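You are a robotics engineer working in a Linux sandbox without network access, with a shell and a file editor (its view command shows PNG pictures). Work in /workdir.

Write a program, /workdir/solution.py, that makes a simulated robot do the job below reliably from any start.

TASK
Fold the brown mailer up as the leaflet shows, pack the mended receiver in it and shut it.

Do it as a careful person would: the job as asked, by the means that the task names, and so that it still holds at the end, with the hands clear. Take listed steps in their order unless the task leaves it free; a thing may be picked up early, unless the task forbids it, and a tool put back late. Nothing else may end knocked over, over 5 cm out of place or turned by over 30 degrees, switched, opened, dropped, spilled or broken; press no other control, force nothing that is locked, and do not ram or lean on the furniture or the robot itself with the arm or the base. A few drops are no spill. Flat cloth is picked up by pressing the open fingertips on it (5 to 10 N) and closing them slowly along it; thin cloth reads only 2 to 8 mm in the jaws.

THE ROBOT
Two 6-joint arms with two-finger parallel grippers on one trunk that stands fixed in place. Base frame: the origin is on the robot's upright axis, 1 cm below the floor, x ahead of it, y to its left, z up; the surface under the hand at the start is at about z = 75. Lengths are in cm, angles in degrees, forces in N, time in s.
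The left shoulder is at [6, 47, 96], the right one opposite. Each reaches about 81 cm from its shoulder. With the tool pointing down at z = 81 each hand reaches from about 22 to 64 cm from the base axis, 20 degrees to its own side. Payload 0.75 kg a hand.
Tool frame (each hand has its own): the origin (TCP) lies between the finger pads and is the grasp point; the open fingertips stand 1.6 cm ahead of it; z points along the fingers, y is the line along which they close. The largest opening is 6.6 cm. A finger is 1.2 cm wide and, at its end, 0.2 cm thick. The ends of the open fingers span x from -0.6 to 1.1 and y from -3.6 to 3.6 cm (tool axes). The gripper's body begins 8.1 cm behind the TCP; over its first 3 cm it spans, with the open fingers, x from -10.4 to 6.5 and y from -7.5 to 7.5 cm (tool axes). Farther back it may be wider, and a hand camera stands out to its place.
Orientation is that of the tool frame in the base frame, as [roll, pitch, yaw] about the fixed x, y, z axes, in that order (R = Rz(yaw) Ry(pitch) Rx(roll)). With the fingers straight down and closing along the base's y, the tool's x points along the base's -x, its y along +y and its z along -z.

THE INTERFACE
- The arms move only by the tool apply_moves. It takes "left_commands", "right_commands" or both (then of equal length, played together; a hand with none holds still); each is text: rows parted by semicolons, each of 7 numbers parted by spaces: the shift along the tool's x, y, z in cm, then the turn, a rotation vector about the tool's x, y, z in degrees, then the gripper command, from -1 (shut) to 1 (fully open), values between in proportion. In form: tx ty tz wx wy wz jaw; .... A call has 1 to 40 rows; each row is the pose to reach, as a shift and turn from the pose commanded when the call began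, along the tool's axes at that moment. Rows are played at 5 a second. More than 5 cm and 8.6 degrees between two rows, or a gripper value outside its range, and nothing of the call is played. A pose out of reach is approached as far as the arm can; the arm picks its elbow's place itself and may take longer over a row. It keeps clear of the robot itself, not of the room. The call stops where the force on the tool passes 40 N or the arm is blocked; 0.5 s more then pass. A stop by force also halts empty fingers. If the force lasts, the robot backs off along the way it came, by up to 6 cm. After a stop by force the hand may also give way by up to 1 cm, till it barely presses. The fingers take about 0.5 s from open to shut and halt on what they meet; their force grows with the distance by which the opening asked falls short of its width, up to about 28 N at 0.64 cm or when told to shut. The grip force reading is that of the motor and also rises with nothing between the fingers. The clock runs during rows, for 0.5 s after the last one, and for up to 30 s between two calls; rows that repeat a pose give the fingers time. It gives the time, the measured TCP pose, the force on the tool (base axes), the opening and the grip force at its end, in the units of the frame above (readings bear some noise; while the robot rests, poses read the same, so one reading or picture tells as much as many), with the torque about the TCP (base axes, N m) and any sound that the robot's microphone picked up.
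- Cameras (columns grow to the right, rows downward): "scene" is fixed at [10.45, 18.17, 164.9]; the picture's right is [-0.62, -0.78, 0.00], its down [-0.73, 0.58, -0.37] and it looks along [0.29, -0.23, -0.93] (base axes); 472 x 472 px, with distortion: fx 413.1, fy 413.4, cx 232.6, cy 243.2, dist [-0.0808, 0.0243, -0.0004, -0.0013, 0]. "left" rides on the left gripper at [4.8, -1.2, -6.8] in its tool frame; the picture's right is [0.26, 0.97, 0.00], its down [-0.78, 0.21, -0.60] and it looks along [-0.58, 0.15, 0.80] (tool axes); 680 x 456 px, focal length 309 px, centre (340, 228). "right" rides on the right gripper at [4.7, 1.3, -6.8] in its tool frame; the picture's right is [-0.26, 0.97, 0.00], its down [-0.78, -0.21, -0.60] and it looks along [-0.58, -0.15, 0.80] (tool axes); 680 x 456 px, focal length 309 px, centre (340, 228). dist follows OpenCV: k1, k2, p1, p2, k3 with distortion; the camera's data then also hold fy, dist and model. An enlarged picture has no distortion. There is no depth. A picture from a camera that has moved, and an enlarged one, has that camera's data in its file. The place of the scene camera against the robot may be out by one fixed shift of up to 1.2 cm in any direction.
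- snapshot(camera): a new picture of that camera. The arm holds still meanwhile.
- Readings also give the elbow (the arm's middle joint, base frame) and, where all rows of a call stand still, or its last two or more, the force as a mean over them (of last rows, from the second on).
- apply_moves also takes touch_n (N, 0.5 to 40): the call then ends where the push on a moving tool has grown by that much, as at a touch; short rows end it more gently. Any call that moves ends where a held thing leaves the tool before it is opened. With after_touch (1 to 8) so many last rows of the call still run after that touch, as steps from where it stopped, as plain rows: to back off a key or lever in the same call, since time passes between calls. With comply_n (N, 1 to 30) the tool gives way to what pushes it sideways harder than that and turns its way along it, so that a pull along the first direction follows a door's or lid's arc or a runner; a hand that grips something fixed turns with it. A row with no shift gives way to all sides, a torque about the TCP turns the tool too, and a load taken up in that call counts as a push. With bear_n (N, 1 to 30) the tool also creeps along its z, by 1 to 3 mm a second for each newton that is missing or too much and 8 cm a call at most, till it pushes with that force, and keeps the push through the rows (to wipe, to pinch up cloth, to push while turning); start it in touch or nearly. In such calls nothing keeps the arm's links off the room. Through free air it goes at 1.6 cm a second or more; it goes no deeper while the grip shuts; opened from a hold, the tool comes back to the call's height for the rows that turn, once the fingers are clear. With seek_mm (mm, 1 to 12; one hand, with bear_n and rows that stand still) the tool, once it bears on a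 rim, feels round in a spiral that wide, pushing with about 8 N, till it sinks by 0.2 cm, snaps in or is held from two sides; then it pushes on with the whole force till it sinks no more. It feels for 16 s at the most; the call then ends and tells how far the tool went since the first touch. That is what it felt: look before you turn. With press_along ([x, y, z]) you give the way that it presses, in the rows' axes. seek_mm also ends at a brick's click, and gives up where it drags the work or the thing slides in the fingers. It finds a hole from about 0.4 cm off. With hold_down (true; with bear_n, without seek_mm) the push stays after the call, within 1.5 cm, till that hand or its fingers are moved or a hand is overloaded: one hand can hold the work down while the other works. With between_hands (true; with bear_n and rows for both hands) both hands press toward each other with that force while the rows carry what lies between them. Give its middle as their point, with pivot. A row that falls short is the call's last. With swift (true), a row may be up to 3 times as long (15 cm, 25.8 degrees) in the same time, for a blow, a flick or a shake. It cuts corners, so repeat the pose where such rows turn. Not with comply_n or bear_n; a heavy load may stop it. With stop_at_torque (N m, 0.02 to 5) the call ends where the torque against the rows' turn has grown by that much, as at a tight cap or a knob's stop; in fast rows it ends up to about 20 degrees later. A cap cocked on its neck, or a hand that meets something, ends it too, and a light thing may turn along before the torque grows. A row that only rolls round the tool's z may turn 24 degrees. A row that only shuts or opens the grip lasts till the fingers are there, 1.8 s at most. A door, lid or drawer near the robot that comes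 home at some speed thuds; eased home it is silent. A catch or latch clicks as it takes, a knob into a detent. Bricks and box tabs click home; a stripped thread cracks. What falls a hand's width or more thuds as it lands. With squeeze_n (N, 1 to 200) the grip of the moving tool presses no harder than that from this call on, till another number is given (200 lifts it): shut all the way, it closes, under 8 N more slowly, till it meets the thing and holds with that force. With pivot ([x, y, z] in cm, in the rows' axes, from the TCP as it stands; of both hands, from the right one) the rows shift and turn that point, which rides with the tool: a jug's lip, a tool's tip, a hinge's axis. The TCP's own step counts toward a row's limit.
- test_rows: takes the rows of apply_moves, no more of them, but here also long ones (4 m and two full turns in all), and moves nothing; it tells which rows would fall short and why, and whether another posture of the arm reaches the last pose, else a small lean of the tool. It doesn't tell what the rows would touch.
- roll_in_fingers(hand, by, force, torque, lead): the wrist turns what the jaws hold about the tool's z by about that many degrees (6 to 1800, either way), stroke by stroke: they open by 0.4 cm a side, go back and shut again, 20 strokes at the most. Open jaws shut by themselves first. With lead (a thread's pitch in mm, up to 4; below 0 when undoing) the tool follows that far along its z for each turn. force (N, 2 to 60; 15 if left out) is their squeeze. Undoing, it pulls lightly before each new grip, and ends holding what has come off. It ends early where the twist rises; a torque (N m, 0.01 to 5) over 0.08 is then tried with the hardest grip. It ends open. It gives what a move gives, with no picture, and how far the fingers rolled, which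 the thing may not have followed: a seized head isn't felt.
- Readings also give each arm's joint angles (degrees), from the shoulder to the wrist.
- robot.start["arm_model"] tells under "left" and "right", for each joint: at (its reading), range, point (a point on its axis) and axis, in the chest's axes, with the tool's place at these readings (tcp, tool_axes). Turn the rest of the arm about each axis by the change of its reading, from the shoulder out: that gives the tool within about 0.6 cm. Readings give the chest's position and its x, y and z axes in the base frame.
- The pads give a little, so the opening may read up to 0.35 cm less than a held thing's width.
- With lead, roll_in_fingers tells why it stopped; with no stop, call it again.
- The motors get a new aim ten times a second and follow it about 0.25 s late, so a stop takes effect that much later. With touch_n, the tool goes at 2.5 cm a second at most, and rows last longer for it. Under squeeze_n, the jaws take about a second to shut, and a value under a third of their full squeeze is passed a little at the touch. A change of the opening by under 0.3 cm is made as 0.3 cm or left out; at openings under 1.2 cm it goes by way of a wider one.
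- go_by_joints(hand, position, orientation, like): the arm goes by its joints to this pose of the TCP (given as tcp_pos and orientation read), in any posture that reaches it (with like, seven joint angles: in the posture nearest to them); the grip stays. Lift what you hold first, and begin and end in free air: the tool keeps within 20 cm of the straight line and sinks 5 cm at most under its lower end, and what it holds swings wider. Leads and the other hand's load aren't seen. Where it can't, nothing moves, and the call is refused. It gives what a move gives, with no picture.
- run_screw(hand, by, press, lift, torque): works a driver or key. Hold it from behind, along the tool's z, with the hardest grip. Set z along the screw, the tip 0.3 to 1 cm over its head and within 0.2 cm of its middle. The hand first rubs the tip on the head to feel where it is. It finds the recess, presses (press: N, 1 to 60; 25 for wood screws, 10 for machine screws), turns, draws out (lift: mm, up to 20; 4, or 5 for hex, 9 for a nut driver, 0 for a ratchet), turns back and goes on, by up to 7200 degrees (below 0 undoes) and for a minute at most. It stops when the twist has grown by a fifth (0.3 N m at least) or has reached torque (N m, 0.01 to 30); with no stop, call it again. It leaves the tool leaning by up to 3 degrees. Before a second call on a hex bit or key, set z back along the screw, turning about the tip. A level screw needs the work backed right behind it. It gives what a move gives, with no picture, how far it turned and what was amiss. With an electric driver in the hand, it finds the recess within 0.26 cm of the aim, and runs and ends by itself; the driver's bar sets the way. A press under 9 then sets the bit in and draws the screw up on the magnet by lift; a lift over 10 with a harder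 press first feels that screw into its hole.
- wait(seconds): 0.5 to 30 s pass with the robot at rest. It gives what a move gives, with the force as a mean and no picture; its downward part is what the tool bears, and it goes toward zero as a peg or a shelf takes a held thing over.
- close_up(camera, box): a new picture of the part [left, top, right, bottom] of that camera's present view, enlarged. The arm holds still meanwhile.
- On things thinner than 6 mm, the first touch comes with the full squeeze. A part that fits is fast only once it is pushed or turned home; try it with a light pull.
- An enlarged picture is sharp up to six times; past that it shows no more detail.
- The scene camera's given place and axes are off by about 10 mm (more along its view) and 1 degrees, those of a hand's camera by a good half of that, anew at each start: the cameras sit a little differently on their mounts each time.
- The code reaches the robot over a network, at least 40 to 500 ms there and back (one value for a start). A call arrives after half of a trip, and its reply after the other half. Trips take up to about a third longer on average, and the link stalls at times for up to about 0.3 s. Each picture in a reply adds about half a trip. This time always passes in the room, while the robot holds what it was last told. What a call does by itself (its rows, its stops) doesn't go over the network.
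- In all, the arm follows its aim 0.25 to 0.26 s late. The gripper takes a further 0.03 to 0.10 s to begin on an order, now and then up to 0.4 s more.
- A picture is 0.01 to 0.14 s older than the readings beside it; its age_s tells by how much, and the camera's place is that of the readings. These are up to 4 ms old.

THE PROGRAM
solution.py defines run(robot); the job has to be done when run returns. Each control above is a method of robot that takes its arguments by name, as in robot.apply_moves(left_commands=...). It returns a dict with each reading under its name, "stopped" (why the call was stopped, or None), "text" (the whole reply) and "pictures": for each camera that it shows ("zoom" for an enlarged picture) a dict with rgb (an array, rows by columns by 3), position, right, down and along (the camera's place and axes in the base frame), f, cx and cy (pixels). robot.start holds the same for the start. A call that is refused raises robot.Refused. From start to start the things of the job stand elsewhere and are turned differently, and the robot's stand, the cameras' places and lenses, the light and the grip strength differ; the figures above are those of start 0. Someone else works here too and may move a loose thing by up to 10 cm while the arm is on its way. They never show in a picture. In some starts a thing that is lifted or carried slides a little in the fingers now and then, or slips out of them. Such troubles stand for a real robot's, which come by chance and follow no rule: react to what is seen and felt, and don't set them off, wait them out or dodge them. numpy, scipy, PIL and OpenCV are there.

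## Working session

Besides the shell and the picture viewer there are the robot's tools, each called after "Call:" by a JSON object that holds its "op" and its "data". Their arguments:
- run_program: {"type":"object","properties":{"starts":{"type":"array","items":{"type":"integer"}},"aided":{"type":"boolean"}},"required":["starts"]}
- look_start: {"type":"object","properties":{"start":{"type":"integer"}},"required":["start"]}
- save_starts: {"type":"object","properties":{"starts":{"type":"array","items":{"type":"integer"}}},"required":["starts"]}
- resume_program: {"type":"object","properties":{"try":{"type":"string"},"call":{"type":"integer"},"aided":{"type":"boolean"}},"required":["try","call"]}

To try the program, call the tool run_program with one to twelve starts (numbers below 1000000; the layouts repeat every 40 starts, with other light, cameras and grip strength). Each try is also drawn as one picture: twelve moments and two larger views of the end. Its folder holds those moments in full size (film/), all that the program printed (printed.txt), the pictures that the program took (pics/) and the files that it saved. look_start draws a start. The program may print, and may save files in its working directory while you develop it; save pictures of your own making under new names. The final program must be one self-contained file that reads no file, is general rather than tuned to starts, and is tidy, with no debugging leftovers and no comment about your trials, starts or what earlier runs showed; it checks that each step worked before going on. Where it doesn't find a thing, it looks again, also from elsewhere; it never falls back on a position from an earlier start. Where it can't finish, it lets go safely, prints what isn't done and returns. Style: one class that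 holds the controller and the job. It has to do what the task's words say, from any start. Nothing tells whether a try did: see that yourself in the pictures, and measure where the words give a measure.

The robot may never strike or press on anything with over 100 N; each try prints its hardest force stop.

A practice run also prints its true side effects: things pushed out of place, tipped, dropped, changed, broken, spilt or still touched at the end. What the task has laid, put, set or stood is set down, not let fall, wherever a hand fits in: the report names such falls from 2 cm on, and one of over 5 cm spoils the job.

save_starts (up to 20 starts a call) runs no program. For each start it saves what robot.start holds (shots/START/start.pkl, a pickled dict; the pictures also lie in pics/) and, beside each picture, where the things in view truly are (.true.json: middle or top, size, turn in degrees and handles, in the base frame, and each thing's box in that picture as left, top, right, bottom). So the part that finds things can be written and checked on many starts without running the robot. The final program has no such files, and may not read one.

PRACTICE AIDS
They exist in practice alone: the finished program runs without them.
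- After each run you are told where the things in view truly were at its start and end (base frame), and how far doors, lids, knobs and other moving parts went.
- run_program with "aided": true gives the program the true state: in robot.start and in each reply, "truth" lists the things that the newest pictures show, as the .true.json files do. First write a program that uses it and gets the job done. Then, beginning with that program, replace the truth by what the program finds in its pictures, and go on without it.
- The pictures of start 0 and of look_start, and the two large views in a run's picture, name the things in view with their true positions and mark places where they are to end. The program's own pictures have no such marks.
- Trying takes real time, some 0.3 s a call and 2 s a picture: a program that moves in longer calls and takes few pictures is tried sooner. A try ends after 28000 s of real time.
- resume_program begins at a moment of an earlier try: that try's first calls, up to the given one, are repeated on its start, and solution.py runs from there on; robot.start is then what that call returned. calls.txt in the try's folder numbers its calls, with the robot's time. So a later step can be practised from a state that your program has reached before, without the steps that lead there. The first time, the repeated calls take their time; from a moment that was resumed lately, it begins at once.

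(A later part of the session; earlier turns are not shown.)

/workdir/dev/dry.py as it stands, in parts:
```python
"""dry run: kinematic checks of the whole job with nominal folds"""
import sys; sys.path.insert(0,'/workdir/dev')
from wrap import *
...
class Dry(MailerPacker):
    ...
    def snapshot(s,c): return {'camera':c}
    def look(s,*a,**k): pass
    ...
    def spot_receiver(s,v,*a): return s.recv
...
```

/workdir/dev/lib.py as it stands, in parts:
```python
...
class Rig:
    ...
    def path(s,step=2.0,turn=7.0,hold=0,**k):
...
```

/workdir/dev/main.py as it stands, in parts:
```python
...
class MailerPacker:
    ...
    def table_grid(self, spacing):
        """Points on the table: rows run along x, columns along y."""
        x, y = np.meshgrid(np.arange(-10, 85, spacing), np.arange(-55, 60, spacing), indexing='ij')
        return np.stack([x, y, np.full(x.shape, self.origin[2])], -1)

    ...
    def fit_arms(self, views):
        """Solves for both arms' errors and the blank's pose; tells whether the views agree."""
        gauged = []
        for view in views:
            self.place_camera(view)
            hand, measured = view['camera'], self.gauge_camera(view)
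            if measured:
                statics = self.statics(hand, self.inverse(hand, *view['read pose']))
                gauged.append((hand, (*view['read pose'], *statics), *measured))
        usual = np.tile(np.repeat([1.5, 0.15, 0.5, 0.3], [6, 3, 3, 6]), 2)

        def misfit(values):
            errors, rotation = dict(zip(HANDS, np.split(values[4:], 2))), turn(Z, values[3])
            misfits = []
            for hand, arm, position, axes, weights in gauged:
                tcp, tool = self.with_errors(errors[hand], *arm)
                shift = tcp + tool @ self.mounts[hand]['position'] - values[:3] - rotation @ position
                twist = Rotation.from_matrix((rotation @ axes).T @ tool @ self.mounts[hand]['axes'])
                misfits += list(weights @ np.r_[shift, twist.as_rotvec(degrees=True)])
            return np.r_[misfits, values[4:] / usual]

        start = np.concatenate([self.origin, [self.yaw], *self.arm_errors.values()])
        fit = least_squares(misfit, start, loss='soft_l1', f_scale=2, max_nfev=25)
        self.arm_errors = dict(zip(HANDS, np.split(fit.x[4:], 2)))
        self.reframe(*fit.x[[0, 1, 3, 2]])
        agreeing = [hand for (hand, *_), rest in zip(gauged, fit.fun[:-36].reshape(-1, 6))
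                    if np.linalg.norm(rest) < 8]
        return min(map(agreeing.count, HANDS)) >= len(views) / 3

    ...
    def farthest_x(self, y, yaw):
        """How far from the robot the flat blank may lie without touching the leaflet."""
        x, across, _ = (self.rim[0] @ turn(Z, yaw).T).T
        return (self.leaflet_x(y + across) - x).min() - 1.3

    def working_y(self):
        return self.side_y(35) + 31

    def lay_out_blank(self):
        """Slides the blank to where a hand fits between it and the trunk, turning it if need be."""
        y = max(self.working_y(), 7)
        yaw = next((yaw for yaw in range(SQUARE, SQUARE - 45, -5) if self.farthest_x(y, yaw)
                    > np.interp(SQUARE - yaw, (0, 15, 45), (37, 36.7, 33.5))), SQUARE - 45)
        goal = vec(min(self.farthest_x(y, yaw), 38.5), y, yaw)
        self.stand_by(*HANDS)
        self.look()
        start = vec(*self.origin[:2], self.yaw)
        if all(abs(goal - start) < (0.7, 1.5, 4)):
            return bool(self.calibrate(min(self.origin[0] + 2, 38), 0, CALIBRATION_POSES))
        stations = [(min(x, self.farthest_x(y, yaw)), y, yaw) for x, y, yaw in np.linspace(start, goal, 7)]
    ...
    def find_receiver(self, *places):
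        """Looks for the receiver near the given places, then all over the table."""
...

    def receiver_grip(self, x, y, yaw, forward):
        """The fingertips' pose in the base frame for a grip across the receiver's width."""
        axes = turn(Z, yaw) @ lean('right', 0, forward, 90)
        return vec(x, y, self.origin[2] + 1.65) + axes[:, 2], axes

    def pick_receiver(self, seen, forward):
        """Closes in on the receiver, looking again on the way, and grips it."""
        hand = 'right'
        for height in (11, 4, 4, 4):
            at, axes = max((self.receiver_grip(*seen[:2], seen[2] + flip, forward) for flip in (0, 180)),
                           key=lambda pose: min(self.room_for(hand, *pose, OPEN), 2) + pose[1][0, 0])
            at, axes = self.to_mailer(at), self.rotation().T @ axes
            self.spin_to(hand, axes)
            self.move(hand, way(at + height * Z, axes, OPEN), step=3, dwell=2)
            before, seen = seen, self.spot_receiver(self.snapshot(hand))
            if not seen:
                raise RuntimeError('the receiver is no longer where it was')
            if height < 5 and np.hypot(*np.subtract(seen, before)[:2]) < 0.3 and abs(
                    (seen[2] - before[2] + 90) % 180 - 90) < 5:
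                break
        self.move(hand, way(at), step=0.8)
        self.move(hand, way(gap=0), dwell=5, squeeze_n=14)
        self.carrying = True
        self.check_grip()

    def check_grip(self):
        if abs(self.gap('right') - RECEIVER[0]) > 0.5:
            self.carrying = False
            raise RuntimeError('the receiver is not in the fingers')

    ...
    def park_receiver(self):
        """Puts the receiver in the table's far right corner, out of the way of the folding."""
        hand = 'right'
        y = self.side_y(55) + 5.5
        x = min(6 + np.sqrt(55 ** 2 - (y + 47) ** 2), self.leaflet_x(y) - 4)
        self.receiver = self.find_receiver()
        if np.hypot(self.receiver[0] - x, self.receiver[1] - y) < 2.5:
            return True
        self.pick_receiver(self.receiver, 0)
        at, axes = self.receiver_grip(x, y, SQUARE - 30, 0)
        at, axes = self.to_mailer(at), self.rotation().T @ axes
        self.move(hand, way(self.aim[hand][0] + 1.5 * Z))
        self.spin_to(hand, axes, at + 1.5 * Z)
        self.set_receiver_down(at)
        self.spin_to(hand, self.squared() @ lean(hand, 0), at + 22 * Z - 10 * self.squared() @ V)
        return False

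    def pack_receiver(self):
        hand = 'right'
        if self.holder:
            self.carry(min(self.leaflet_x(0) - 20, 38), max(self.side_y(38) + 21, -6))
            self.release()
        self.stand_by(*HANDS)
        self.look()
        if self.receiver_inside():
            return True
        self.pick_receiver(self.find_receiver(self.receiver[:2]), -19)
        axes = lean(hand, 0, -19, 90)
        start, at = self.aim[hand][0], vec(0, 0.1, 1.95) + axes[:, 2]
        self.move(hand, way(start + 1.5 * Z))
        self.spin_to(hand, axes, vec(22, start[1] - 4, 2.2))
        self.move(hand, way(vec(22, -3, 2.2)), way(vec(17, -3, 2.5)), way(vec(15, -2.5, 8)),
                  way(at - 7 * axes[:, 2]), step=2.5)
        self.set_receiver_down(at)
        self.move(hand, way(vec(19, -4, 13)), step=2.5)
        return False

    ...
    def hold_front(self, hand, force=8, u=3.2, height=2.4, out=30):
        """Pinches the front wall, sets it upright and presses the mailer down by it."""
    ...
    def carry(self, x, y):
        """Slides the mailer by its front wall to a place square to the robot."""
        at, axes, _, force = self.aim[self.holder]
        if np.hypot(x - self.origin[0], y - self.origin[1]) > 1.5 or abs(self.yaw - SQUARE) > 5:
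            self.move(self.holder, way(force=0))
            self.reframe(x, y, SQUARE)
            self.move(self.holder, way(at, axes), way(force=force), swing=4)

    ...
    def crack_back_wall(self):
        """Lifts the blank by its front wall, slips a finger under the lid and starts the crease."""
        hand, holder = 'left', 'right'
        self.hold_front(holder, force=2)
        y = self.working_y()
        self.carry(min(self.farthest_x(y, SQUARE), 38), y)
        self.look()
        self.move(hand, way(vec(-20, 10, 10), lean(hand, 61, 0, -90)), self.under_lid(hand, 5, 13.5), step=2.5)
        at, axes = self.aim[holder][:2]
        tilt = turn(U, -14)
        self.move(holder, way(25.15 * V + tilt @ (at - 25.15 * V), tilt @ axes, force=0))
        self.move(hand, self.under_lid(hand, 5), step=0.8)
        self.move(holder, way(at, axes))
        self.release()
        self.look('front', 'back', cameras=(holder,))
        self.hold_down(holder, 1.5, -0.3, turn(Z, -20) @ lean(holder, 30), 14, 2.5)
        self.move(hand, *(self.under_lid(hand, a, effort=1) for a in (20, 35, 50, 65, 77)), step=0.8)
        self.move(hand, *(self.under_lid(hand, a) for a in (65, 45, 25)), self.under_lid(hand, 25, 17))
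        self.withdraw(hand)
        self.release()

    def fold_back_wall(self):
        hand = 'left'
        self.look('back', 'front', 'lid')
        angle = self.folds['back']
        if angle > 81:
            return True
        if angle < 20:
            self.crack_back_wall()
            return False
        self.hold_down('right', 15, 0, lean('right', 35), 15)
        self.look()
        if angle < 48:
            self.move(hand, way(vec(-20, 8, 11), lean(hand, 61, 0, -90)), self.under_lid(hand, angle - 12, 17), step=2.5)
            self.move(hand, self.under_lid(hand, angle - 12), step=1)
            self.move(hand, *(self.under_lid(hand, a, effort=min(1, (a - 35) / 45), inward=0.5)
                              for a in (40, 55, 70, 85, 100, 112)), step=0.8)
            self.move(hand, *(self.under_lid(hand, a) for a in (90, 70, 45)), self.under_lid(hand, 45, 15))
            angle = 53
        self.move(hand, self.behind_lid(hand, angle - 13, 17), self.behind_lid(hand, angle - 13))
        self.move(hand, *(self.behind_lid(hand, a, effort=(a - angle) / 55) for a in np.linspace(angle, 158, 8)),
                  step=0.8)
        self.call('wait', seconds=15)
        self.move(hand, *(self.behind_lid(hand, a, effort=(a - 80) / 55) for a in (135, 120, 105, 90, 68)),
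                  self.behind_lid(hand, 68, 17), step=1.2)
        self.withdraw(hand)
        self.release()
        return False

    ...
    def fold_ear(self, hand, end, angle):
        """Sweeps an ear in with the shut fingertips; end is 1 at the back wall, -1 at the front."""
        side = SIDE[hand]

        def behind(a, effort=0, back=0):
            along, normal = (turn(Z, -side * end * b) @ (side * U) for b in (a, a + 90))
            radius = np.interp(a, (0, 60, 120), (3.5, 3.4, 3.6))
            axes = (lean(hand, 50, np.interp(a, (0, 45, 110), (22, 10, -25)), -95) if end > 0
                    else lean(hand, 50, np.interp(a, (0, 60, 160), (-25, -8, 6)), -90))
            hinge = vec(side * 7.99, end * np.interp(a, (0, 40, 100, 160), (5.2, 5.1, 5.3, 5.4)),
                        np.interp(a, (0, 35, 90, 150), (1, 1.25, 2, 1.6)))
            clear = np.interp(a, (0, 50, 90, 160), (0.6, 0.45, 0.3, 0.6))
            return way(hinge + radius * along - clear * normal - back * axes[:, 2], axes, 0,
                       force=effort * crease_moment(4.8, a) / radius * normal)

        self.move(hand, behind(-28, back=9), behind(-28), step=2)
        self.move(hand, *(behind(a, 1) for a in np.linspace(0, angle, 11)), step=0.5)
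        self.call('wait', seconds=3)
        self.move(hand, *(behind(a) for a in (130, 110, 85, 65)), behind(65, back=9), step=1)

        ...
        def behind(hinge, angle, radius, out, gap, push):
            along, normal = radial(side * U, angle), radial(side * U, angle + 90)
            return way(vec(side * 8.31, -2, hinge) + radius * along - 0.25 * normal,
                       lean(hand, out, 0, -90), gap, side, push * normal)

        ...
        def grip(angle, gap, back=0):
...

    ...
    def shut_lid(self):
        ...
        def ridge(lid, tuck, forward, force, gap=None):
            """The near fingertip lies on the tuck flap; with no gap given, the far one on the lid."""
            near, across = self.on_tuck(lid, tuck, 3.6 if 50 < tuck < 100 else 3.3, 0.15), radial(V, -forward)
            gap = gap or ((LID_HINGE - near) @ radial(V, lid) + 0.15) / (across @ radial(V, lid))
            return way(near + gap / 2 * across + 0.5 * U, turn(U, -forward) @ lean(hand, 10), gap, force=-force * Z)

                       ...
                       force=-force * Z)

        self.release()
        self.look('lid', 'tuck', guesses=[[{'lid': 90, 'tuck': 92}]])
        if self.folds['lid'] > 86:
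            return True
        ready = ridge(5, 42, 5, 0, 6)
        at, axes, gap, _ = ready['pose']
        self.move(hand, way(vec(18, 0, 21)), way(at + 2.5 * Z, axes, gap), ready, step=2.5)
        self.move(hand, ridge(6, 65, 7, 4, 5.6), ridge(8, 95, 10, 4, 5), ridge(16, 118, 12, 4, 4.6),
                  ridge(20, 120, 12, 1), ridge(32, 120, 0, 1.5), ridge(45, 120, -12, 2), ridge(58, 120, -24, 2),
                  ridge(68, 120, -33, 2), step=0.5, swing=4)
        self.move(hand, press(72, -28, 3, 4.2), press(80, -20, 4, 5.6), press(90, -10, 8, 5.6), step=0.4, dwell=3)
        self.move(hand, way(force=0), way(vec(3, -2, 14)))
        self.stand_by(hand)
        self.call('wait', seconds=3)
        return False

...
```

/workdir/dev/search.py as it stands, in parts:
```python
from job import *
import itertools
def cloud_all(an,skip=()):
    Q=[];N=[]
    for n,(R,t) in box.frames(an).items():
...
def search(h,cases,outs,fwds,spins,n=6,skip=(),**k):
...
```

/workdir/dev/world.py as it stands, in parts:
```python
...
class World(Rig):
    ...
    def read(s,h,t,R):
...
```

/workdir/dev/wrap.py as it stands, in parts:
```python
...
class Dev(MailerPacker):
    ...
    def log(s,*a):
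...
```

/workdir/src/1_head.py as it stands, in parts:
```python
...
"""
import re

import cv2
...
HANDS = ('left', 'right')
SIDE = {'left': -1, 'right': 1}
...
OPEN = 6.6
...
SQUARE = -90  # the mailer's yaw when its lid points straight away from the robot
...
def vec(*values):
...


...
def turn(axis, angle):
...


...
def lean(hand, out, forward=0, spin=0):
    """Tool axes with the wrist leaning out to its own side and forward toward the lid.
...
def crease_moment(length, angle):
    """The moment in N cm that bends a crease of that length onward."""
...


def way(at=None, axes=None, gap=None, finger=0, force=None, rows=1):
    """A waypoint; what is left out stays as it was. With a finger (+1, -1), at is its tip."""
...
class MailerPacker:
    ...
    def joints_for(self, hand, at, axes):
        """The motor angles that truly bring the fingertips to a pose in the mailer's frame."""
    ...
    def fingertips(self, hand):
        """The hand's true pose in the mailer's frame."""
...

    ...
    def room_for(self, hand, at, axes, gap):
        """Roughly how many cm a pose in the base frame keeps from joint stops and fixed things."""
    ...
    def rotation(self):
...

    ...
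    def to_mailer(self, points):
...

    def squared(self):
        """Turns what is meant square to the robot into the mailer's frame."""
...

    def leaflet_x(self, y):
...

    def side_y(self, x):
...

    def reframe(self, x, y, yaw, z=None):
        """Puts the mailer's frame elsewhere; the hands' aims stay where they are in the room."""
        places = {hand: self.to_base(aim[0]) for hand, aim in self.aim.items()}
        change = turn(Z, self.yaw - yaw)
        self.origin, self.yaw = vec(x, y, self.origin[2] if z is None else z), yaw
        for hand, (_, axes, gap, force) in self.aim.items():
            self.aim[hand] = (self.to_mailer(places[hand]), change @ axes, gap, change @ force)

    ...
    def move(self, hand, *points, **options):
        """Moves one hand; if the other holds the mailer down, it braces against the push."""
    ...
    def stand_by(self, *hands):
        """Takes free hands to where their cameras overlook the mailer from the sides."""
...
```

```bash
cd /workdir && cat > dev/ed.py <<'EOF'
import glob
def rep(a,b,n=1):
    hits=[f for f in glob.glob('/workdir/src/*.py') if a in open(f).read()]
    assert len(hits)==1,(len(hits),a[:70]); s=open(hits[0]).read(); assert n==0 or s.count(a)==n,(s.count(a),a[:70]); open(hits[0],'w').write(s.replace(a,b))
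def method(name,text):
    """replace a whole method (decorator line kept)"""
    import re
    for f in glob.glob('/workdir/src/*.py'):
        s=open(f).read(); k=f'\n    def {name}('
        if k in s:
            a=s.index(k)+1; m=re.search(r'\n\n(    (def |@|# -)|\ndef )',s[a:]); b=a+m.start()+1 if m else len(s)
            open(f,'w').write(s[:a]+text.strip('\n')+'\n'+s[b:] if text else s[:a]+s[b+1:]); return
    assert 0,name
EOF
cat > tmp/e.py <<'EOF'
import sys; sys.path.insert(0,'/workdir/dev')
from ed import *
method('working_y','''
    def working_y(self):
        """Where the mailer leaves the right hand room to work low down beside it."""
        return max(self.side_y(35) + 32, 4)
''')
rep("y = max(self.working_y(), 7)\n","y = max(self.working_y(), 7)\n")
method('receiver_grip','''
    def receiver_grip(self, x, y, yaw, slants):
        """The roomiest grip across the receiver's width: place, axes and slant along its length."""
        grips = []
        for flip, slant, out in itertools.product((0, 180), slants, (0, -7, 7)):
            axes = turn(Z, yaw + flip) @ lean('right', out, slant, 90)
            at = vec(x, y, self.origin[2] + 1.65) + axes[:, 2]
            merit = min(self.room_for('right', at, axes, OPEN), 2) - abs(out) / 7 - abs(slant) / 40 + axes[0, 0] / 5
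            grips.append((merit, self.to_mailer(at), self.rotation().T @ axes, slant))
        return max(grips, key=lambda grip: grip[0])[1:]
''')
method('pick_receiver','''
    def pick_receiver(self, seen, slants):
        """Closes in on the receiver, looking again on the way, grips it and tells the slant."""
        hand = 'right'
        for height in (10, 4, 4, 4):
            at, axes, slant = self.receiver_grip(*seen, slants)
            self.spin_to(hand, axes, at + height * Z, OPEN)
            before, seen = seen, self.spot_receiver(self.snapshot(hand))
            if not seen:
                raise RuntimeError('the receiver is no longer where it was')
            dx, dy, twist = np.subtract(seen, before)
            if height < 5 and np.hypot(dx, dy) < 0.3 and abs((twist + 90) % 180 - 90) < 5:
                break
        self.move(hand, way(at), step=0.8)
        self.move(hand, way(gap=0), dwell=5, squeeze_n=14)
        self.carrying = True
        self.check_grip()
        return slant
''')
rep('''        self.pick_receiver(self.receiver, 0)
        at, axes = self.receiver_grip(x, y, SQUARE - 30, 0)
        at, axes = self.to_mailer(at), self.rotation().T @ axes
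''','''        slant = self.pick_receiver(self.receiver, (0, -19, 19))
        at, axes, _ = self.receiver_grip(x, y, SQUARE - 5, (slant,))
''')
rep("self.spin_to(hand, self.squared() @ lean(hand, 0), at + 22 * Z - 10 * self.squared() @ V)","self.spin_to(hand, self.squared() @ lean(hand, 0), at + self.squared() @ vec(0, -14, 20))")
rep("self.find_receiver(self.receiver[:2]), -19)","self.find_receiver(self.receiver[:2]), (-19,))")
method('spin_to','''
    def spin_to(self, hand, axes, at, gap=None):
        """Takes a hand that points down to a pose, turning it the way round that its wrist can go."""
        start, before = self.aim[hand][:2]
        pan, *_, roll = self.joints_for(hand, at, axes) - self.joints_for(hand, start, before)
        spin = SIDE[hand] * (pan - roll)
        halfway = Rotation.from_matrix([turn(Z, spin / 2) @ before, turn(Z, -spin / 2) @ axes]).mean()
        self.move(hand, way((start + at) / 2, halfway.as_matrix(), gap), way(at, axes), step=2.5, swing=7.5, dwell=2)
''')
rep("import re\n","import itertools\nimport re\n")
rep("self.carry(min(self.leaflet_x(0) - 20, 38), max(self.side_y(38) + 21, -6))","self.carry(self.origin[0], max(self.side_y(38) + 26, 4))")
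rep('''        self.hold_front(holder, force=2)
        y = self.working_y()
        self.carry(min(self.farthest_x(y, SQUARE), 38), y)
        self.look()
''','''        y = self.working_y()
        self.hold_front(hand if self.yaw < SQUARE - 15 else holder, force=2)
        self.carry(min(self.farthest_x(y, SQUARE), 38), y)
        self.hold_front(holder, force=2)
        self.look()
''')
rep("np.interp(a, (0, 45, 110), (22, 10, -25)), -95) if end > 0\n                    else lean","np.interp(a, (0, 45, 110), (22, 10, -25)), np.interp(a, (0, 60), (-83, -95)))\n                    if end > 0 else lean")
rep('''clear * normal - back * axes[:, 2], axes, 0,
                       force=effort * crease_moment(4.8''','''clear * normal + back * vec(0.8 * side, 0, 0.6), axes, 0,
                       force=effort * crease_moment(4.8''')
rep("behind(-28, back=9), behind(-28)","behind(-22, back=9), behind(-22)")
rep("clear * normal - back * axes[:, 2], axes, 0,","clear * normal + back * vec(side, 0, 0.3), axes, 0,")
rep('''        hand = 'right'

        def ridge''','''        hand = 'left'

        def ridge''')
rep("+ 0.5 * U, turn(U, -forward)","- 0.5 * U, turn(U, -forward)",2)
rep("        self.move(hand, way(vec(18, 0, 21)), way(at + 2.5","        self.move('right', way(vec(25, -1, 18)))\n        self.move(hand, way(vec(-18, 0, 21)), way(at + 2.5")
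rep("way(vec(3, -2, 14)))\n        self.stand_by(hand)","way(vec(-3, -2, 14)))\n        self.stand_by(*HANDS)")
EOF
python3 tmp/e.py && ./build dev "until=3" && (python3 dev/dry.py "58,-20,(27,20,-60),(48,-2,-32),.1" > tmp/d1 &  python3 dev/dry.py "66,-38,(40,-7,-122),(30,-33,80),-.1" > tmp/d2; wait; cat tmp/d1 tmp/d2)
```

```text
The receiver is packed and the mailer is shut.
laid [  35.06   12.   -135.  ] parked [ 49. -13.  85.] {'folding the right ears': -1.2}
back wall carry:1080 l trunk -0.6
back wall release:1064 l trunk -0.6; r trunk -0.6
back wall hold_front:1056 r trunk -0.6
back wall hold_front:1057 r trunk -0.6
back wall crack_back_wall:1158 r trunk -0.6
left ears hold_front:1056 r trunk -0.6
left ears hold_front:1057 r trunk -0.6
left ears carry:1078 r trunk -0.6
left ears fold_ear:1217 l leaflet -0.4
left ears fold_ear:1218 l leaflet 0.5
right ears fold_ear:1217 r q4 3.3
right side wall raise_side_wall:1253 r wheels -0.7
right side wall latch_side_wall:1280 r q1 0.5
right side wall latch_side_wall:1281 r q1 0.5
right side wall latch_side_wall:1282 r q1 0.8
right side wall latch_side_wall:1283 r q1 0.9
left side wall latch_side_wall:1279 l jump -40.9
receiver pack_receiver:1025 r q1 0.2; r trunk -1.6
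receiver set_receiver_down:991 r q1 0.7
receiver set_receiver_down:993 r q1 -0.1
receiver pack_receiver:1028 r q1 0.6
The receiver is packed and the mailer is shut.
laid [ 38.5   7.  -90. ] parked [ 59. -34. -95.] {}
```

Call:
{"op": "run_program", "data": {"starts": [0], "aided": true}}

```text
start 0: the program ran to its end; ended at 194 s after 118 calls; force stops 0; side effects: none; picture: runs/093_start0/film.png
truly, at the start (base frame, cm): brown mailer middle [34.0, 9.1, 75.1], turned -118.0 degrees; mended receiver middle [32.1, -18.1, 76.2], turned -156.0 degrees; brown mailer inside top [34.4, 8.9, 75.3], turned -118.0 degrees; brown mailer left front ear middle [32.1, 21.7, 75.1], turned to -0.0 degrees (shut 90.0, open 0.0); brown mailer left outer wall middle [39.3, 18.8, 75.1], turned to -0.0 degrees (shut 90.0, open 0.0); brown mailer left wall top middle [40.7, 21.4, 75.1], turned to -0.0 degrees (shut 90.0, open 0.0); brown mailer right back ear middle [35.9, -3.5, 75.1], turned to 0.0 degrees (shut 90.0, open 0.0); brown mailer left inner wall middle [42.1, 24.0, 75.1], turned to -0.0 degrees (shut 90.0, open 0.0); brown mailer right inner wall middle [26.0, -5.8, 75.1], turned to -0.0 degrees (shut 90.0, open 0.0); brown mailer right wall top middle [27.4, -3.2, 75.1], turned to -0.0 degrees (shut 90.0, open 0.0); brown mailer right lid wing middle [43.4, -6.3, 75.1], turned to 0.0 degrees (shut 90.0, open 0.0); brown mailer right outer wall middle [28.8, -0.6, 75.1], turned to -0.0 degrees (shut 90.0, open 0.0); brown mailer front wall middle [27.2, 12.8, 75.1], turned to 0.0 degrees (shut 90.0, open 0.0); brown mailer left back ear middle [45.6, 14.5, 75.1], turned to 0.0 degrees (shut 90.0, open 0.0); brown mailer back wall middle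 [40.9, 5.4, 75.1], turned to -0.0 degrees (shut 90.0, open 0.0); brown mailer right front ear middle [22.4, 3.8, 75.1], turned to -0.0 degrees (shut 90.0, open 0.0)
truly, at the end (base frame, cm): brown mailer middle [37.7, 6.8, 75.1], turned -90.0 degrees; mended receiver middle [56.6, -25.4, 76.2], turned 83.0 degrees; brown mailer inside top [38.1, 6.8, 75.3], turned -90.0 degrees; brown mailer left inner wall middle [37.8, 23.7, 75.2], turned to -0.0 degrees (shut 90.0, open 0.0); brown mailer right inner wall middle [37.5, -10.1, 75.1], turned to -0.0 degrees (shut 90.0, open 0.0); brown mailer left wall top middle [37.8, 20.8, 75.1], turned to 0.4 degrees (shut 90.0, open 0.0); brown mailer right wall top middle [37.6, -7.2, 75.1], turned to 0.3 degrees (shut 90.0, open 0.0); brown mailer left outer wall middle [37.7, 17.8, 75.1], turned to -0.0 degrees (shut 90.0, open 0.0); brown mailer right outer wall middle [37.6, -4.2, 75.1], turned to -0.0 degrees (shut 90.0, open 0.0); brown mailer left front ear middle [30.1, 17.1, 75.1], turned to 0.0 degrees (shut 90.0, open 0.0); brown mailer right front ear middle [29.9, -3.4, 75.1], turned to 0.0 degrees (shut 90.0, open 0.0); brown mailer right back ear middle [45.3, -3.5, 75.1], turned to 0.0 degrees (shut 90.0, open 0.0); brown mailer left back ear middle [45.4, 17.0, 75.1], turned to 0.0 degrees (shut 90.0, open 0.0); brown mailer right lid wing middle [53.1, -2.4, 75.1], turned to 0.0 degrees (shut 90.0, open 0.0); brown mailer left lid wing middle [53.2, 15.8, 75.1], turned to 0.0 degrees (shut 90.0, open 0.0); brown mailer front wall middle [29.9, 6.9, 75.1], turned to 0.0 degrees (shut 90.0, open 0.0)
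truly, parts that move: brown mailer left front ear turns from 90 (shut) to 0 (open) degrees: -0 at the start, -0 to -0 on the way, 0 at the end; brown mailer left outer wall turns from 90 (shut) to 0 (open) degrees: -0 at the start, -0 to -0 on the way, -0 at the end; brown mailer left wall top turns from 90 (shut) to 0 (open) degrees: -0 at the start, -0 to 0.4 on the way, 0.4 at the end; brown mailer right back ear turns from 90 (shut) to 0 (open) degrees: 0 at the start, 0 to 0 on the way, 0 at the end; brown mailer left inner wall turns from 90 (shut) to 0 (open) degrees: -0 at the start, -0 to -0 on the way, -0 at the end; brown mailer right inner wall turns from 90 (shut) to 0 (open) degrees: -0 at the start, -0 to -0 on the way, -0 at the end; brown mailer right wall top turns from 90 (shut) to 0 (open) degrees: -0 at the start, -0 to 0.3 on the way, 0.3 at the end; brown mailer right lid wing turns from 90 (shut) to 0 (open) degrees: 0 at the start, 0 to 0 on the way, 0 at the end
putting the receiver aside: row 1 steps farther than a row can; nothing moved
putting the receiver aside: the receiver is no longer where it was
The receiver is packed and the mailer is shut.
```

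```bash
cd /workdir && cat > lg <<'EOF'
#!/bin/bash
# lg RUNNO [from] [to] : log without moves; V=1 with moves
R=$(ls -d runs/$1_* | tail -1); echo "#### $R"
awk -v a=${2:-0} -v b=${3:-99} '/^==/{k=$2} k>=a&&k<=b' $R/log.txt | if [ -z "$V" ]; then grep -v '^    \.'; elif [ "$V" = 2 ]; then cat; else grep -v '^    \..*g[0-9.]*$'; fi | sed "s/  */ /g; s/\[ /[/g; s/ \]/]/g; s/\. / /g; s/\.\]/]/g; s/0\./\./g;s/-0 /0 /g" | cut -c1-200
EOF
sed -i 's|s/0\\./\\./g;|s/\\b0\\././g;|' lg; chmod +x lg; ./lg 093
```

```text
#### runs/093_start0
== 0 finding the mailer n2 clock2 real1
 find True at[33.5 8.5 74.5 -117] err[-.5 -.6 -.4 1]
 arms True at[34.2 9 75 -118.5] err[.2 -.1 0 -.5] 1s
 arms True at[34.2 9 75 -118.5] err[.2 -.1 0 -.5] 1s
 table [63.95 .09] [-25.11 -.11]
== 1 putting the receiver aside n27 clock30 real24
 TROUBLE 28 Refused: row 1 steps farther than a row can; nothing moved ['park_receiver', 'find_receiver', 'go_to_viewpoints', 'move_both', 'move_both', 'play', 'call']
 recv 38 [32.2 -18.1 24] err[.1 0 0] 
 recv 40 [32.1 -18 24] err[0 .1 0] 
 recv 42 None true[22.8, -20.6, 76.2] 
 TROUBLE 42 RuntimeError: the receiver is no longer where it was []
 recv 52 None true[22.8, -20.6, 76.2] 
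 recv 54 [22.9 -20.6 23] err[.1 0 0] 
 recv 56 [22.9 -20.6 23] err[.1 0 0] 
 recv 58 [22.9 -20.7 23] err[.1 -.1 0] 
 recv 67 [56.8 -25.6 84] err[.2 -.2 1] 
== 2 laying the mailer out n67 clock119 real74
 look 70 at[34.2 9 75 -118.5] err[.2 -.1 0 -.5] 0s
 look 80 at[37.6 7 75 -95.7] err[.2 -.1 0 .3] 0s
 look 88 at[37.8 6.7 75 -90.5] err[.1 -.1 0 -.5] 0s
 arms True at[37.8 6.6 74.8 -90.5] err[.1 -.2 -.1 -.5] 1s
 arms True at[37.8 6.6 74.8 -90.5] err[.1 -.2 -.1 -.5] 1s
END n118 clock194 real141
```

```bash
cd /workdir && cat > tmp/e.py <<'EOF'
import sys; sys.path.insert(0,'/workdir/dev')
from ed import *
rep('''        self.reframe(*fit.x[[0, 1, 3, 2]])
''','''        self.origin, self.yaw = fit.x[:3], fit.x[3]
        self.aim = {hand: (*self.fingertips(hand), OPEN, np.zeros(3)) for hand in HANDS}
''')
rep("def reframe(self, x, y, yaw, z=None):","def reframe(self, x, y, yaw):")
rep("self.origin[2] if z is None else z)","self.origin[2])")
EOF
python3 tmp/e.py && ./build dev ""
```

```text
(no output)
```

Call:
{"op": "run_program", "data": {"starts": [1,2,3], "aided": true}}

```text
start 1: the program ran to its end; ended at 272 s after 148 calls; force stops 0; side effects: none; picture: runs/094_start1/film.png
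truly, at the start (base frame, cm): brown mailer middle [32.6, 17.2, 73.9], turned -103.0 degrees; mended receiver middle [38.2, -9.8, 75.0], turned -24.0 degrees; brown mailer inside top [33.0, 17.1, 74.1], turned -103.0 degrees; brown mailer right inner wall middle [29.0, 0.7, 73.9], turned to -0.0 degrees (shut 90.0, open 0.0); brown mailer right wall top middle [29.6, 3.5, 73.9], turned to -0.0 degrees (shut 90.0, open 0.0); brown mailer right back ear middle [37.9, 5.5, 73.9], turned to 0.0 degrees (shut 90.0, open 0.0); brown mailer right outer wall middle [30.2, 6.4, 73.9], turned to -0.0 degrees (shut 90.0, open 0.0); brown mailer left wall top middle [35.6, 30.8, 73.9], turned to -0.0 degrees (shut 90.0, open 0.0); brown mailer left inner wall middle [36.3, 33.6, 73.9], turned to -0.0 degrees (shut 90.0, open 0.0); brown mailer left outer wall middle [35.0, 27.9, 73.9], turned to -0.0 degrees (shut 90.0, open 0.0); brown mailer left back ear middle [42.3, 25.5, 73.9], turned to 0.0 degrees (shut 90.0, open 0.0); brown mailer right lid wing middle [45.8, 4.9, 73.9], turned to 0.0 degrees (shut 90.0, open 0.0); brown mailer left front ear middle [27.3, 28.8, 73.9], turned to -0.0 degrees (shut 90.0, open 0.0); brown mailer right front ear middle [22.9, 8.8, 73.9], turned to -0.0 degrees (shut 90.0, open 0.0); brown mailer left lid wing middle [49.7, 22.7, 73.9], turned to 0.0 degrees (shut 90.0, open 0.0); brown mailer back wall middle [40.2, 15.5, 73.9], turned to -0.0 degrees (shut 90.0, open 0.0)
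truly, at the end (base frame, cm): brown mailer middle [36.0, 10.4, 73.9], turned -120.0 degrees; mended receiver middle [50.7, -16.3, 75.0], turned 85.0 degrees; brown mailer inside top [36.3, 10.2, 74.1], turned -120.0 degrees; brown mailer left front ear middle [34.4, 23.1, 73.9], turned to 0.0 degrees (shut 90.0, open 0.0); brown mailer right back ear middle [37.6, -2.2, 73.9], turned to 0.0 degrees (shut 90.0, open 0.0); brown mailer right inner wall middle [27.6, -4.2, 74.0], turned to -0.0 degrees (shut 90.0, open 0.0); brown mailer right wall top middle [29.1, -1.7, 73.9], turned to 0.5 degrees (shut 90.0, open 0.0); brown mailer left inner wall middle [44.4, 25.1, 74.0], turned to -0.0 degrees (shut 90.0, open 0.0); brown mailer right outer wall middle [30.5, 0.9, 73.9], turned to -0.0 degrees (shut 90.0, open 0.0); brown mailer left wall top middle [42.9, 22.6, 73.9], turned to 0.6 degrees (shut 90.0, open 0.0); brown mailer right lid wing middle [45.0, -5.2, 73.9], turned to 0.0 degrees (shut 90.0, open 0.0); brown mailer left outer wall middle [41.5, 20.0, 73.9], turned to 0.0 degrees (shut 90.0, open 0.0); brown mailer front wall middle [29.3, 14.3, 73.9], turned to 0.1 degrees (shut 90.0, open 0.0); brown mailer back wall middle [42.8, 6.6, 73.9], turned to 0.0 degrees (shut 90.0, open 0.0); brown mailer right front ear middle [24.3, 5.4, 73.9], turned to 0.0 degrees (shut 90.0, open 0.0); brown mailer lid middle [49.4, 2.8, 73.9], turned to -0.0 degrees (shut 90.0, open 0.0)
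truly, parts that move: brown mailer right inner wall turns from 90 (shut) to 0 (open) degrees: -0 at the start, -0 to -0 on the way, -0 at the end; brown mailer right wall top turns from 90 (shut) to 0 (open) degrees: -0 at the start, -0 to 0.5 on the way, 0.5 at the end; brown mailer right back ear turns from 90 (shut) to 0 (open) degrees: 0 at the start, 0 to 0 on the way, 0 at the end; brown mailer right outer wall turns from 90 (shut) to 0 (open) degrees: -0 at the start, -0.1 to -0 on the way, -0 at the end; brown mailer left wall top turns from 90 (shut) to 0 (open) degrees: -0 at the start, -0 to 0.6 on the way, 0.6 at the end; brown mailer left inner wall turns from 90 (shut) to 0 (open) degrees: -0 at the start, -0 to -0 on the way, -0 at the end; brown mailer left outer wall turns from 90 (shut) to 0 (open) degrees: -0 at the start, -0.1 to -0 on the way, 0 at the end; brown mailer left back ear turns from 90 (shut) to 0 (open) degrees: 0 at the start, 0 to 0.1 on the way, 0.1 at the end
putting the receiver aside: a pose was out of reach
laying the mailer out: row 1 steps farther than a row can; nothing moved
laying the mailer out: row 1 steps farther than a row can; nothing moved
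laying the mailer out: row 1 steps farther than a row can; nothing moved
laying the mailer out: row 1 steps farther than a row can; nothing moved
laying the mailer out: row 1 steps farther than a row can; nothing moved
Not done: laying the mailer out, folding the front wall, folding the back wall, folding the left ears, folding the right ears, folding the right side wall, folding the left side wall, packing the receiver, creasing the tuck flap, folding the left wing, folding the right wing, shutting the lid

start 2: the program ran to its end; ended at 52 s after 39 calls; force stops 0; side effects: none; picture: runs/094_start2/film.png
truly, at the start (base frame, cm): brown mailer middle [37.4, 8.4, 74.5], turned -57.0 degrees; mended receiver middle [48.1, -15.7, 75.5], turned 80.0 degrees; brown mailer inside top [37.7, 8.6, 74.6], turned -57.0 degrees; brown mailer right front ear middle [36.5, -4.3, 74.5], turned to -0.0 degrees (shut 90.0, open 0.0); brown mailer right wall top middle [45.0, -3.3, 74.5], turned to -0.0 degrees (shut 90.0, open 0.0); brown mailer right outer wall middle [43.3, -0.8, 74.5], turned to -0.0 degrees (shut 90.0, open 0.0); brown mailer right inner wall middle [46.5, -5.7, 74.5], turned to -0.0 degrees (shut 90.0, open 0.0); brown mailer front wall middle [30.8, 4.2, 74.5], turned to 0.0 degrees (shut 90.0, open 0.0); brown mailer left back ear middle [38.2, 21.2, 74.5], turned to 0.0 degrees (shut 90.0, open 0.0); brown mailer left wall top middle [29.8, 20.2, 74.5], turned to -0.0 degrees (shut 90.0, open 0.0); brown mailer left outer wall middle [31.4, 17.7, 74.5], turned to -0.0 degrees (shut 90.0, open 0.0); brown mailer left inner wall middle [28.2, 22.6, 74.5], turned to -0.0 degrees (shut 90.0, open 0.0); brown mailer left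 lid wing middle [45.4, 24.5, 74.5], turned to 0.0 degrees (shut 90.0, open 0.0); brown mailer back wall middle [43.9, 12.7, 74.5], turned to -0.0 degrees (shut 90.0, open 0.0); brown mailer left front ear middle [25.4, 12.8, 74.5], turned to -0.0 degrees (shut 90.0, open 0.0); brown mailer right back ear middle [49.3, 4.0, 74.5], turned to 0.0 degrees (shut 90.0, open 0.0)
truly, at the end (base frame, cm): brown mailer middle [37.4, 8.4, 74.5], turned -57.0 degrees; mended receiver middle [48.1, -15.7, 75.5], turned 80.0 degrees; brown mailer inside top [37.7, 8.6, 74.6], turned -57.0 degrees; brown mailer left back ear middle [38.2, 21.2, 74.5], turned to 0.0 degrees (shut 90.0, open 0.0); brown mailer left inner wall middle [28.2, 22.6, 74.5], turned to -0.0 degrees (shut 90.0, open 0.0); brown mailer left lid wing middle [45.4, 24.5, 74.5], turned to 0.0 degrees (shut 90.0, open 0.0); brown mailer left wall top middle [29.8, 20.2, 74.5], turned to -0.0 degrees (shut 90.0, open 0.0); brown mailer left outer wall middle [31.4, 17.7, 74.5], turned to -0.0 degrees (shut 90.0, open 0.0); brown mailer back wall middle [43.9, 12.7, 74.5], turned to -0.0 degrees (shut 90.0, open 0.0); brown mailer lid middle [50.3, 16.8, 74.5], turned to -0.0 degrees (shut 90.0, open 0.0); brown mailer left front ear middle [25.4, 12.8, 74.5], turned to -0.0 degrees (shut 90.0, open 0.0); brown mailer right front ear middle [36.5, -4.3, 74.5], turned to -0.0 degrees (shut 90.0, open 0.0); brown mailer right wall top middle [45.0, -3.3, 74.5], turned to -0.0 degrees (shut 90.0, open 0.0); brown mailer right inner wall middle [46.5, -5.7, 74.5], turned to -0.0 degrees (shut 90.0, open 0.0); brown mailer right outer wall middle [43.3, -0.8, 74.5], turned to -0.0 degrees (shut 90.0, open 0.0);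 brown mailer tuck flap middle [56.4, 20.8, 74.5], turned to -0.0 degrees (shut 90.0, open 0.0)
truly, parts that move: brown mailer right front ear turns from 90 (shut) to 0 (open) degrees: -0 at the start, -0 to -0 on the way, -0 at the end; brown mailer right wall top turns from 90 (shut) to 0 (open) degrees: -0 at the start, -0 to -0 on the way, -0 at the end; brown mailer right outer wall turns from 90 (shut) to 0 (open) degrees: -0 at the start, -0 to -0 on the way, -0 at the end; brown mailer right inner wall turns from 90 (shut) to 0 (open) degrees: -0 at the start, -0 to -0 on the way, -0 at the end; brown mailer front wall turns from 90 (shut) to 0 (open) degrees: 0 at the start, 0 to 0 on the way, 0 at the end; brown mailer left back ear turns from 90 (shut) to 0 (open) degrees: 0 at the start, 0 to 0 on the way, 0 at the end; brown mailer left wall top turns from 90 (shut) to 0 (open) degrees: -0 at the start, -0 to -0 on the way, -0 at the end; brown mailer left outer wall turns from 90 (shut) to 0 (open) degrees: -0 at the start, -0 to -0 on the way, -0 at the end
putting the receiver aside: a pose was out of reach
The hands could not be taken clear: a pose was out of reach
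Not done: putting the receiver aside, laying the mailer out, folding the front wall, folding the back wall, folding the left ears, folding the right ears, folding the right side wall, folding the left side wall, packing the receiver, creasing the tuck flap, folding the left wing, folding the right wing, shutting the lid

start 3: the program ran to its end; ended at 550 s after 202 calls; force stops 0; side effects: none; picture: runs/094_start3/film.png
truly, at the start (base frame, cm): brown mailer middle [39.1, 11.0, 75.0], turned -74.0 degrees; mended receiver middle [46.9, -15.1, 76.1], turned -118.0 degrees; brown mailer inside top [39.5, 11.1, 75.2], turned -74.0 degrees; brown mailer left wall top middle [35.3, 24.5, 75.0], turned to -0.0 degrees (shut 90.0, open 0.0); brown mailer left outer wall middle [36.1, 21.6, 75.0], turned to -0.0 degrees (shut 90.0, open 0.0); brown mailer left inner wall middle [34.5, 27.2, 75.0], turned to -0.0 degrees (shut 90.0, open 0.0); brown mailer left front ear middle [29.0, 18.8, 75.0], turned to -0.0 degrees (shut 90.0, open 0.0); brown mailer left back ear middle [43.7, 22.9, 75.0], turned to 0.0 degrees (shut 90.0, open 0.0); brown mailer front wall middle [31.6, 8.9, 75.0], turned to 0.0 degrees (shut 90.0, open 0.0); brown mailer back wall middle [46.6, 13.1, 75.0], turned to -0.0 degrees (shut 90.0, open 0.0); brown mailer left lid wing middle [51.6, 23.9, 75.0], turned to 0.0 degrees (shut 90.0, open 0.0); brown mailer lid middle [54.0, 15.2, 75.0], turned to -0.0 degrees (shut 90.0, open 0.0); brown mailer right front ear middle [34.5, -0.9, 75.0], turned to -0.0 degrees (shut 90.0, open 0.0); brown mailer right outer wall middle [42.1, 0.4, 75.0], turned to -0.0 degrees (shut 90.0, open 0.0); brown mailer right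 back ear middle [49.2, 3.2, 75.0], turned to 0.0 degrees (shut 90.0, open 0.0); brown mailer right inner wall middle [43.7, -5.3, 75.0], turned to -0.0 degrees (shut 90.0, open 0.0)
truly, at the end (base frame, cm): brown mailer middle [38.0, 3.6, 75.0], turned -91.0 degrees; mended receiver middle [54.3, -20.3, 76.1], turned -94.0 degrees; brown mailer inside top [38.4, 3.6, 75.2], turned -91.0 degrees; brown mailer right lid wing middle [44.2, -5.7, 85.3], turned to 0.1 degrees (shut 90.0, open 0.0); brown mailer left lid wing middle [44.6, 12.5, 85.3], turned to 2.0 degrees (shut 90.0, open 0.0); brown mailer right inner wall middle [37.6, -13.3, 75.1], turned to 0.5 degrees (shut 90.0, open 0.0); brown mailer left front ear middle [32.2, 13.8, 77.6], turned to -24.1 degrees (shut 90.0, open 0.0); brown mailer left inner wall middle [38.4, 20.5, 75.1], turned to -0.0 degrees (shut 90.0, open 0.0); brown mailer right front ear middle [31.7, -6.3, 77.6], turned to -23.8 degrees (shut 90.0, open 0.0); brown mailer right wall top middle [37.7, -10.4, 75.1], turned to -0.5 degrees (shut 90.0, open 0.0); brown mailer tuck flap middle [44.8, 3.4, 92.5], turned to -0.0 degrees (shut 90.0, open 0.0); brown mailer right back ear middle [43.9, -6.7, 77.4], turned to -13.5 degrees (shut 90.0, open 0.0); brown mailer left wall top middle [38.3, 17.6, 75.0], turned to 0.3 degrees (shut 90.0, open 0.0); brown mailer left back ear middle [41.6, 11.6, 77.9], turned to 86.4 degrees (shut 90.0, open 0.0); brown mailer right outer wall middle [37.8, -7.4, 75.1], turned to 0.2 degrees (shut 90.0, open 0.0); brown mailer left outer wall middle [38.3, 14.6, 75.0], turned to 0.0 degrees (shut 90.0, open 0.0)
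truly, parts that move: brown mailer left wall top turns from 90 (shut) to 0 (open) degrees: -0 at the start, -0 to 0.4 on the way, 0.3 at the end; brown mailer left outer wall turns from 90 (shut) to 0 (open) degrees: -0 at the start, -0 to 0.2 on the way, 0 at the end; brown mailer left inner wall turns from 90 (shut) to 0 (open) degrees: -0 at the start, -0 to -0 on the way, -0 at the end; brown mailer left front ear turns from 90 (shut) to 0 (open) degrees: -0 at the start, -48.4 to -0 on the way, -24.1 at the end; brown mailer left back ear turns from 90 (shut) to 0 (open) degrees: 0 at the start, -28.5 to 150.5 on the way, 86.4 at the end; brown mailer front wall turns from 90 (shut) to 0 (open) degrees: 0 at the start, 0 to 151.9 on the way, 90 at the end; brown mailer back wall turns from 90 (shut) to 0 (open) degrees: -0 at the start, -0 to 141.7 on the way, 79.1 at the end; brown mailer left lid wing turns from 90 (shut) to 0 (open) degrees: 0 at the start, 0 to 14.6 on the way, 2 at the end
putting the receiver aside: a pose was out of reach
Not done: folding the left ears, folding the right ears, folding the right side wall, folding the left side wall, packing the receiver, creasing the tuck flap, folding the left wing, folding the right wing, shutting the lid
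```

```bash
cd /workdir; sed -i 's|R=$(ls -d runs/$1_\* . tail -1)|R=$(ls -d runs/${1/\\//_start}  2>/dev/null \|\| ls -d runs/$1_* \| tail -1)|' lg; ./lg 094/1 | head -24;  ./lg 094/2; V=1 ./lg 094/3 3 | head -60
```

```text
#### runs/094_start1
== 0 finding the mailer n2 clock2 real1
 find True at[32.5 16 74.5 -102] err[-.1 -1.2 .7 1]
 arms True at[32.7 17.4 73.6 -102.1] err[.1 .2 -.1 .9] 1s
 arms True at[32.7 17.4 73.6 -102.1] err[.1 .2 -.1 .9] 1s
 table [61.33 -.03] [-23.21 .03]
== 1 putting the receiver aside n27 clock36 real28
 !! 28 ['right hand out of reach, approached as far as the arm can: row 8 (row 8: joint 6 at its end (1 is at the shoul']
 TROUBLE 30 RuntimeError: a pose was out of reach ['park_receiver', 'find_receiver', 'go_to_viewpoints']
 recv 40 [38.8 -9.4 156] err[.6 .4 0] 
 recv 42 [38.6 -9.3 156] err[.4 .5 0] 
 recv 44 [38.6 -9.3 157] err[.4 .5 1] 
 recv 53 [51.6 -15.9 86] err[.9 .4 1] 
== 2 laying the mailer out n53 clock100 real65
 look 56 at[32.8 17.5 73.6 -102.1] err[.2 .3 -.1 .9] 0s
 look 65 at[36.2 10.8 73.6 -119.3] err[.2 .4 -.1 .7] 0s
 TROUBLE 72 Refused: row 1 steps farther than a row can; nothing moved ['lay_out_blank', 'calibrate', 'go_to_viewpoints', 'move_both', 'move_both', 'play', 'call']
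 look 82 at[36.3 10.8 73.6 -119.3] err[.3 .4 -.1 .7] 0s
 TROUBLE 89 Refused: row 1 steps farther than a row can; nothing moved ['lay_out_blank', 'calibrate', 'go_to_viewpoints', 'move_both', 'move_both', 'play', 'call']
 look 99 at[36.3 10.7 73.6 -119.3] err[.3 .3 -.1 .7] 0s
 TROUBLE 106 Refused: row 1 steps farther than a row can; nothing moved ['lay_out_blank', 'calibrate', 'go_to_viewpoints', 'move_both', 'move_both', 'play', 'call']
 look 116 at[36.3 10.8 73.6 -119.3] err[.3 .4 -.1 .7] 0s
 TROUBLE 123 Refused: row 1 steps farther than a row can; nothing moved ['lay_out_blank', 'calibrate', 'go_to_viewpoints', 'move_both', 'move_both', 'play', 'call']
 look 133 at[36.3 10.7 73.6 -119.3] err[.3 .3 -.1 .7] 0s
#### runs/094_start2
== 0 finding the mailer n2 clock2 real1
 find True at[37.5 11.5 74.5 -57] err[.1 3.1 .2 0]
 arms True at[37.6 8 74.2 -57.1] err[.2 -.4 -.1 -.1] 1s
 arms True at[37.6 8 74.2 -57.1] err[.2 -.4 -.1 -.1] 1s
 table [63.2 .02] [-29.6 -.09]
== 1 putting the receiver aside n27 clock30 real25
 !! 28 ['right hand out of reach, approached as far as the arm can: row 8 (row 8: joint 6 at its end (1 is at the shoul']
 TROUBLE 30 RuntimeError: a pose was out of reach ['park_receiver', 'find_receiver', 'go_to_viewpoints']
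 !! 37 ['right hand out of reach, approached as far as the arm can: row 1 (row 1: joint 6 at its end (1 is at the shoul']
END n39 clock52 real35
#### runs/094_start3
== 3 folding the front wall n93 clock158 real114
 look 93 at[39 7.2 74.5 -88.5] err[0 0 -.3 -.5] FW=-0/0 0s
 look 96 at[38.9 7.2 74.5 -88.5] err[-.1 0 -.3 -.5] 0s
  99 fold_front_wall l[-.2 -.3 -.4]g6.6 FW=23
  100 fold_front_wall l[0 -.2 -0]g6.6 FW=8
  101 fold_front_wall l[0 -.1 -.1]g6.6 FW=44
  102 fold_front_wall l[.1 -.9 .2]g4.7 FW=144 lfe=-18 rfe=-18
  103 fold_front_wall l[0 -.8 -.1]g4.6 FW=148 lfe=-30 rfe=-30
  105 fold_front_wall l[0 0 -0]g5.5 FW=90 lfe=-24 rfe=-24
 look 113 at[38.8 7 74.5 -88.5] err[-.1 -.2 -.3 -.5] FW=90/90 0s
== 4 folding the back wall n113 clock222 real177
 look 113 at[38.8 7 74.5 -88.5] err[-.1 -.2 -.3 -.5] BW=-1/? FW=90/90 LID=1/? 1s
 look 113 at[38.8 7 74.5 -88.5] err[-.1 -.2 -.3 -.5] FW=90/90 0s
 look 119 at[37.8 4 74.5 -90] err[-.2 -.1 -.3 -1] 0s
  123 crack_back_wall r[.1 .2 .1]g0.2 FW=97
  124 release r[.1 0 -0]g3.3 FW=90
 look 127 at[38.2 3.7 74.5 -90.8] err[0 -.1 -1 .2] tilt6 BW=10/1 FW=84/? 0s
  128 hold_down r[-.1 .1 .1]g2.5 lw=4
  129 hold_down r[.1 -.1 .1]g2.5 FW=83 BW=9 lw=10
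  130 crack_back_wall l[0 -.1 -.2]g3.3 BW=78 LID=4 lw=15
  131 crack_back_wall l[0 -.1 .1]g6.6 BW=34 LID=1 lw=4
 look 138 at[38.1 3.4 74.5 -92] err[0 -.1 -.3 0] BW=35/? FW=82/82 LID=-0/? 1s
 look 141 at[38.1 3.6 74.5 -92] err[0 0 -.3 0] 0s
  144 fold_back_wall l[-.2 .1 -.3]g3.3 BW=119 lw=12
  145 fold_back_wall l[.1 -.1 .1]g4.0 lw=4
  146 fold_back_wall l[0 .1 -0]g0.0 BW=58
  147 fold_back_wall l[-.2 1.6 1.1]g0.0 BW=142 LID=21 lbe=-8 lw=0 rbe=-8
  149 fold_back_wall l[0 -.2 .1]g0.0 FW=75 BW=89 lbe=-14 rbe=-14
  151 go_to_viewpoints l[0 .1 -0]g6.6 LID=8
 look 156 at[38.2 3.4 74.5 -92] err[0 -.2 -.3 0] BW=95/? FW=75/? LID=0/? 1s
== 5 folding the left ears n156 clock365 real301
 look 156 at[38.2 3.5 74.5 -92.2] err[0 -.1 -.3 -.2] FW=74/? 0s
  159 hold_front r[0 -.2 0]g0.2 FW=90
 look 160 at[38 3.6 74.5 -92] err[0 0 -.3 0] BW=92/87 lbe=-16/? lfe=-26/-24 0s
  162 fold_ear l[0 .1 .1]g0.0 BW=79 lbe=150
  164 fold_ear l[0 -.1 0]g0.0 lbe=86
  165 fold_ear l[-.1 0 0]g0.0 lfe=-38
  166 fold_ear l[.5 -.6 -0]g0.0 lfe=-24
 look 170 at[37.8 3.5 74.5 -92.2] err[-.1 0 -.3 -.2] BW=85/79 lbe=90/86 lfe=-26/-24 0s
  171 fold_ear l[0 .1 -0]g0.0 lfe=-38
  172 fold_ear l[.4 -.7 0]g0.0 lfe=-24
 look 176 at[37.8 3.5 74.5 -92.2] err[-.1 0 -.3 -1.2] BW=85/79 lbe=90/86 lfe=-25/-24 0s
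  177 fold_ear l[-.1 .1 -0]g0.0 lfe=-37
  178 fold_ear l[.5 -.8 0]g0.0 lfe=-24
 look 182 at[37.8 3.5 74.5 -92] err[-.1 0 -.3 -1] BW=84/79 lbe=90/86 lfe=-25/-24 0s
  183 fold_ear l[-.1 .1 0]g0.0 lfe=-38
  184 fold_ear l[.4 -.7 .1]g0.0 lfe=-24
 look 188 at[37.8 3.4 74.5 -92] err[-.1 -.1 -.3 -1] BW=84/79 lbe=88/86 lfe=-22/-24 0s
  189 fold_ear l[-.1 .1 -0]g0.0 lfe=-39
  190 fold_ear l[.5 -.6 .1]g0.0 lfe=-24
 look 194 at[37.8 3.4 74.5 -92] err[-.1 -.1 -.3 -1] BW=84/79 lbe=88/86 lfe=-24/-24 0s
  195 fold_ear l[-.1 .1 .1]g0.0 lfe=-39
  196 fold_ear l[.5 -.6 0]g0.0 lfe=-24
END n202 clock550 real519 FW=90 BW=79 LID=8 lfe=-24 lbe=86 rfe=-24 rbe=-14
```

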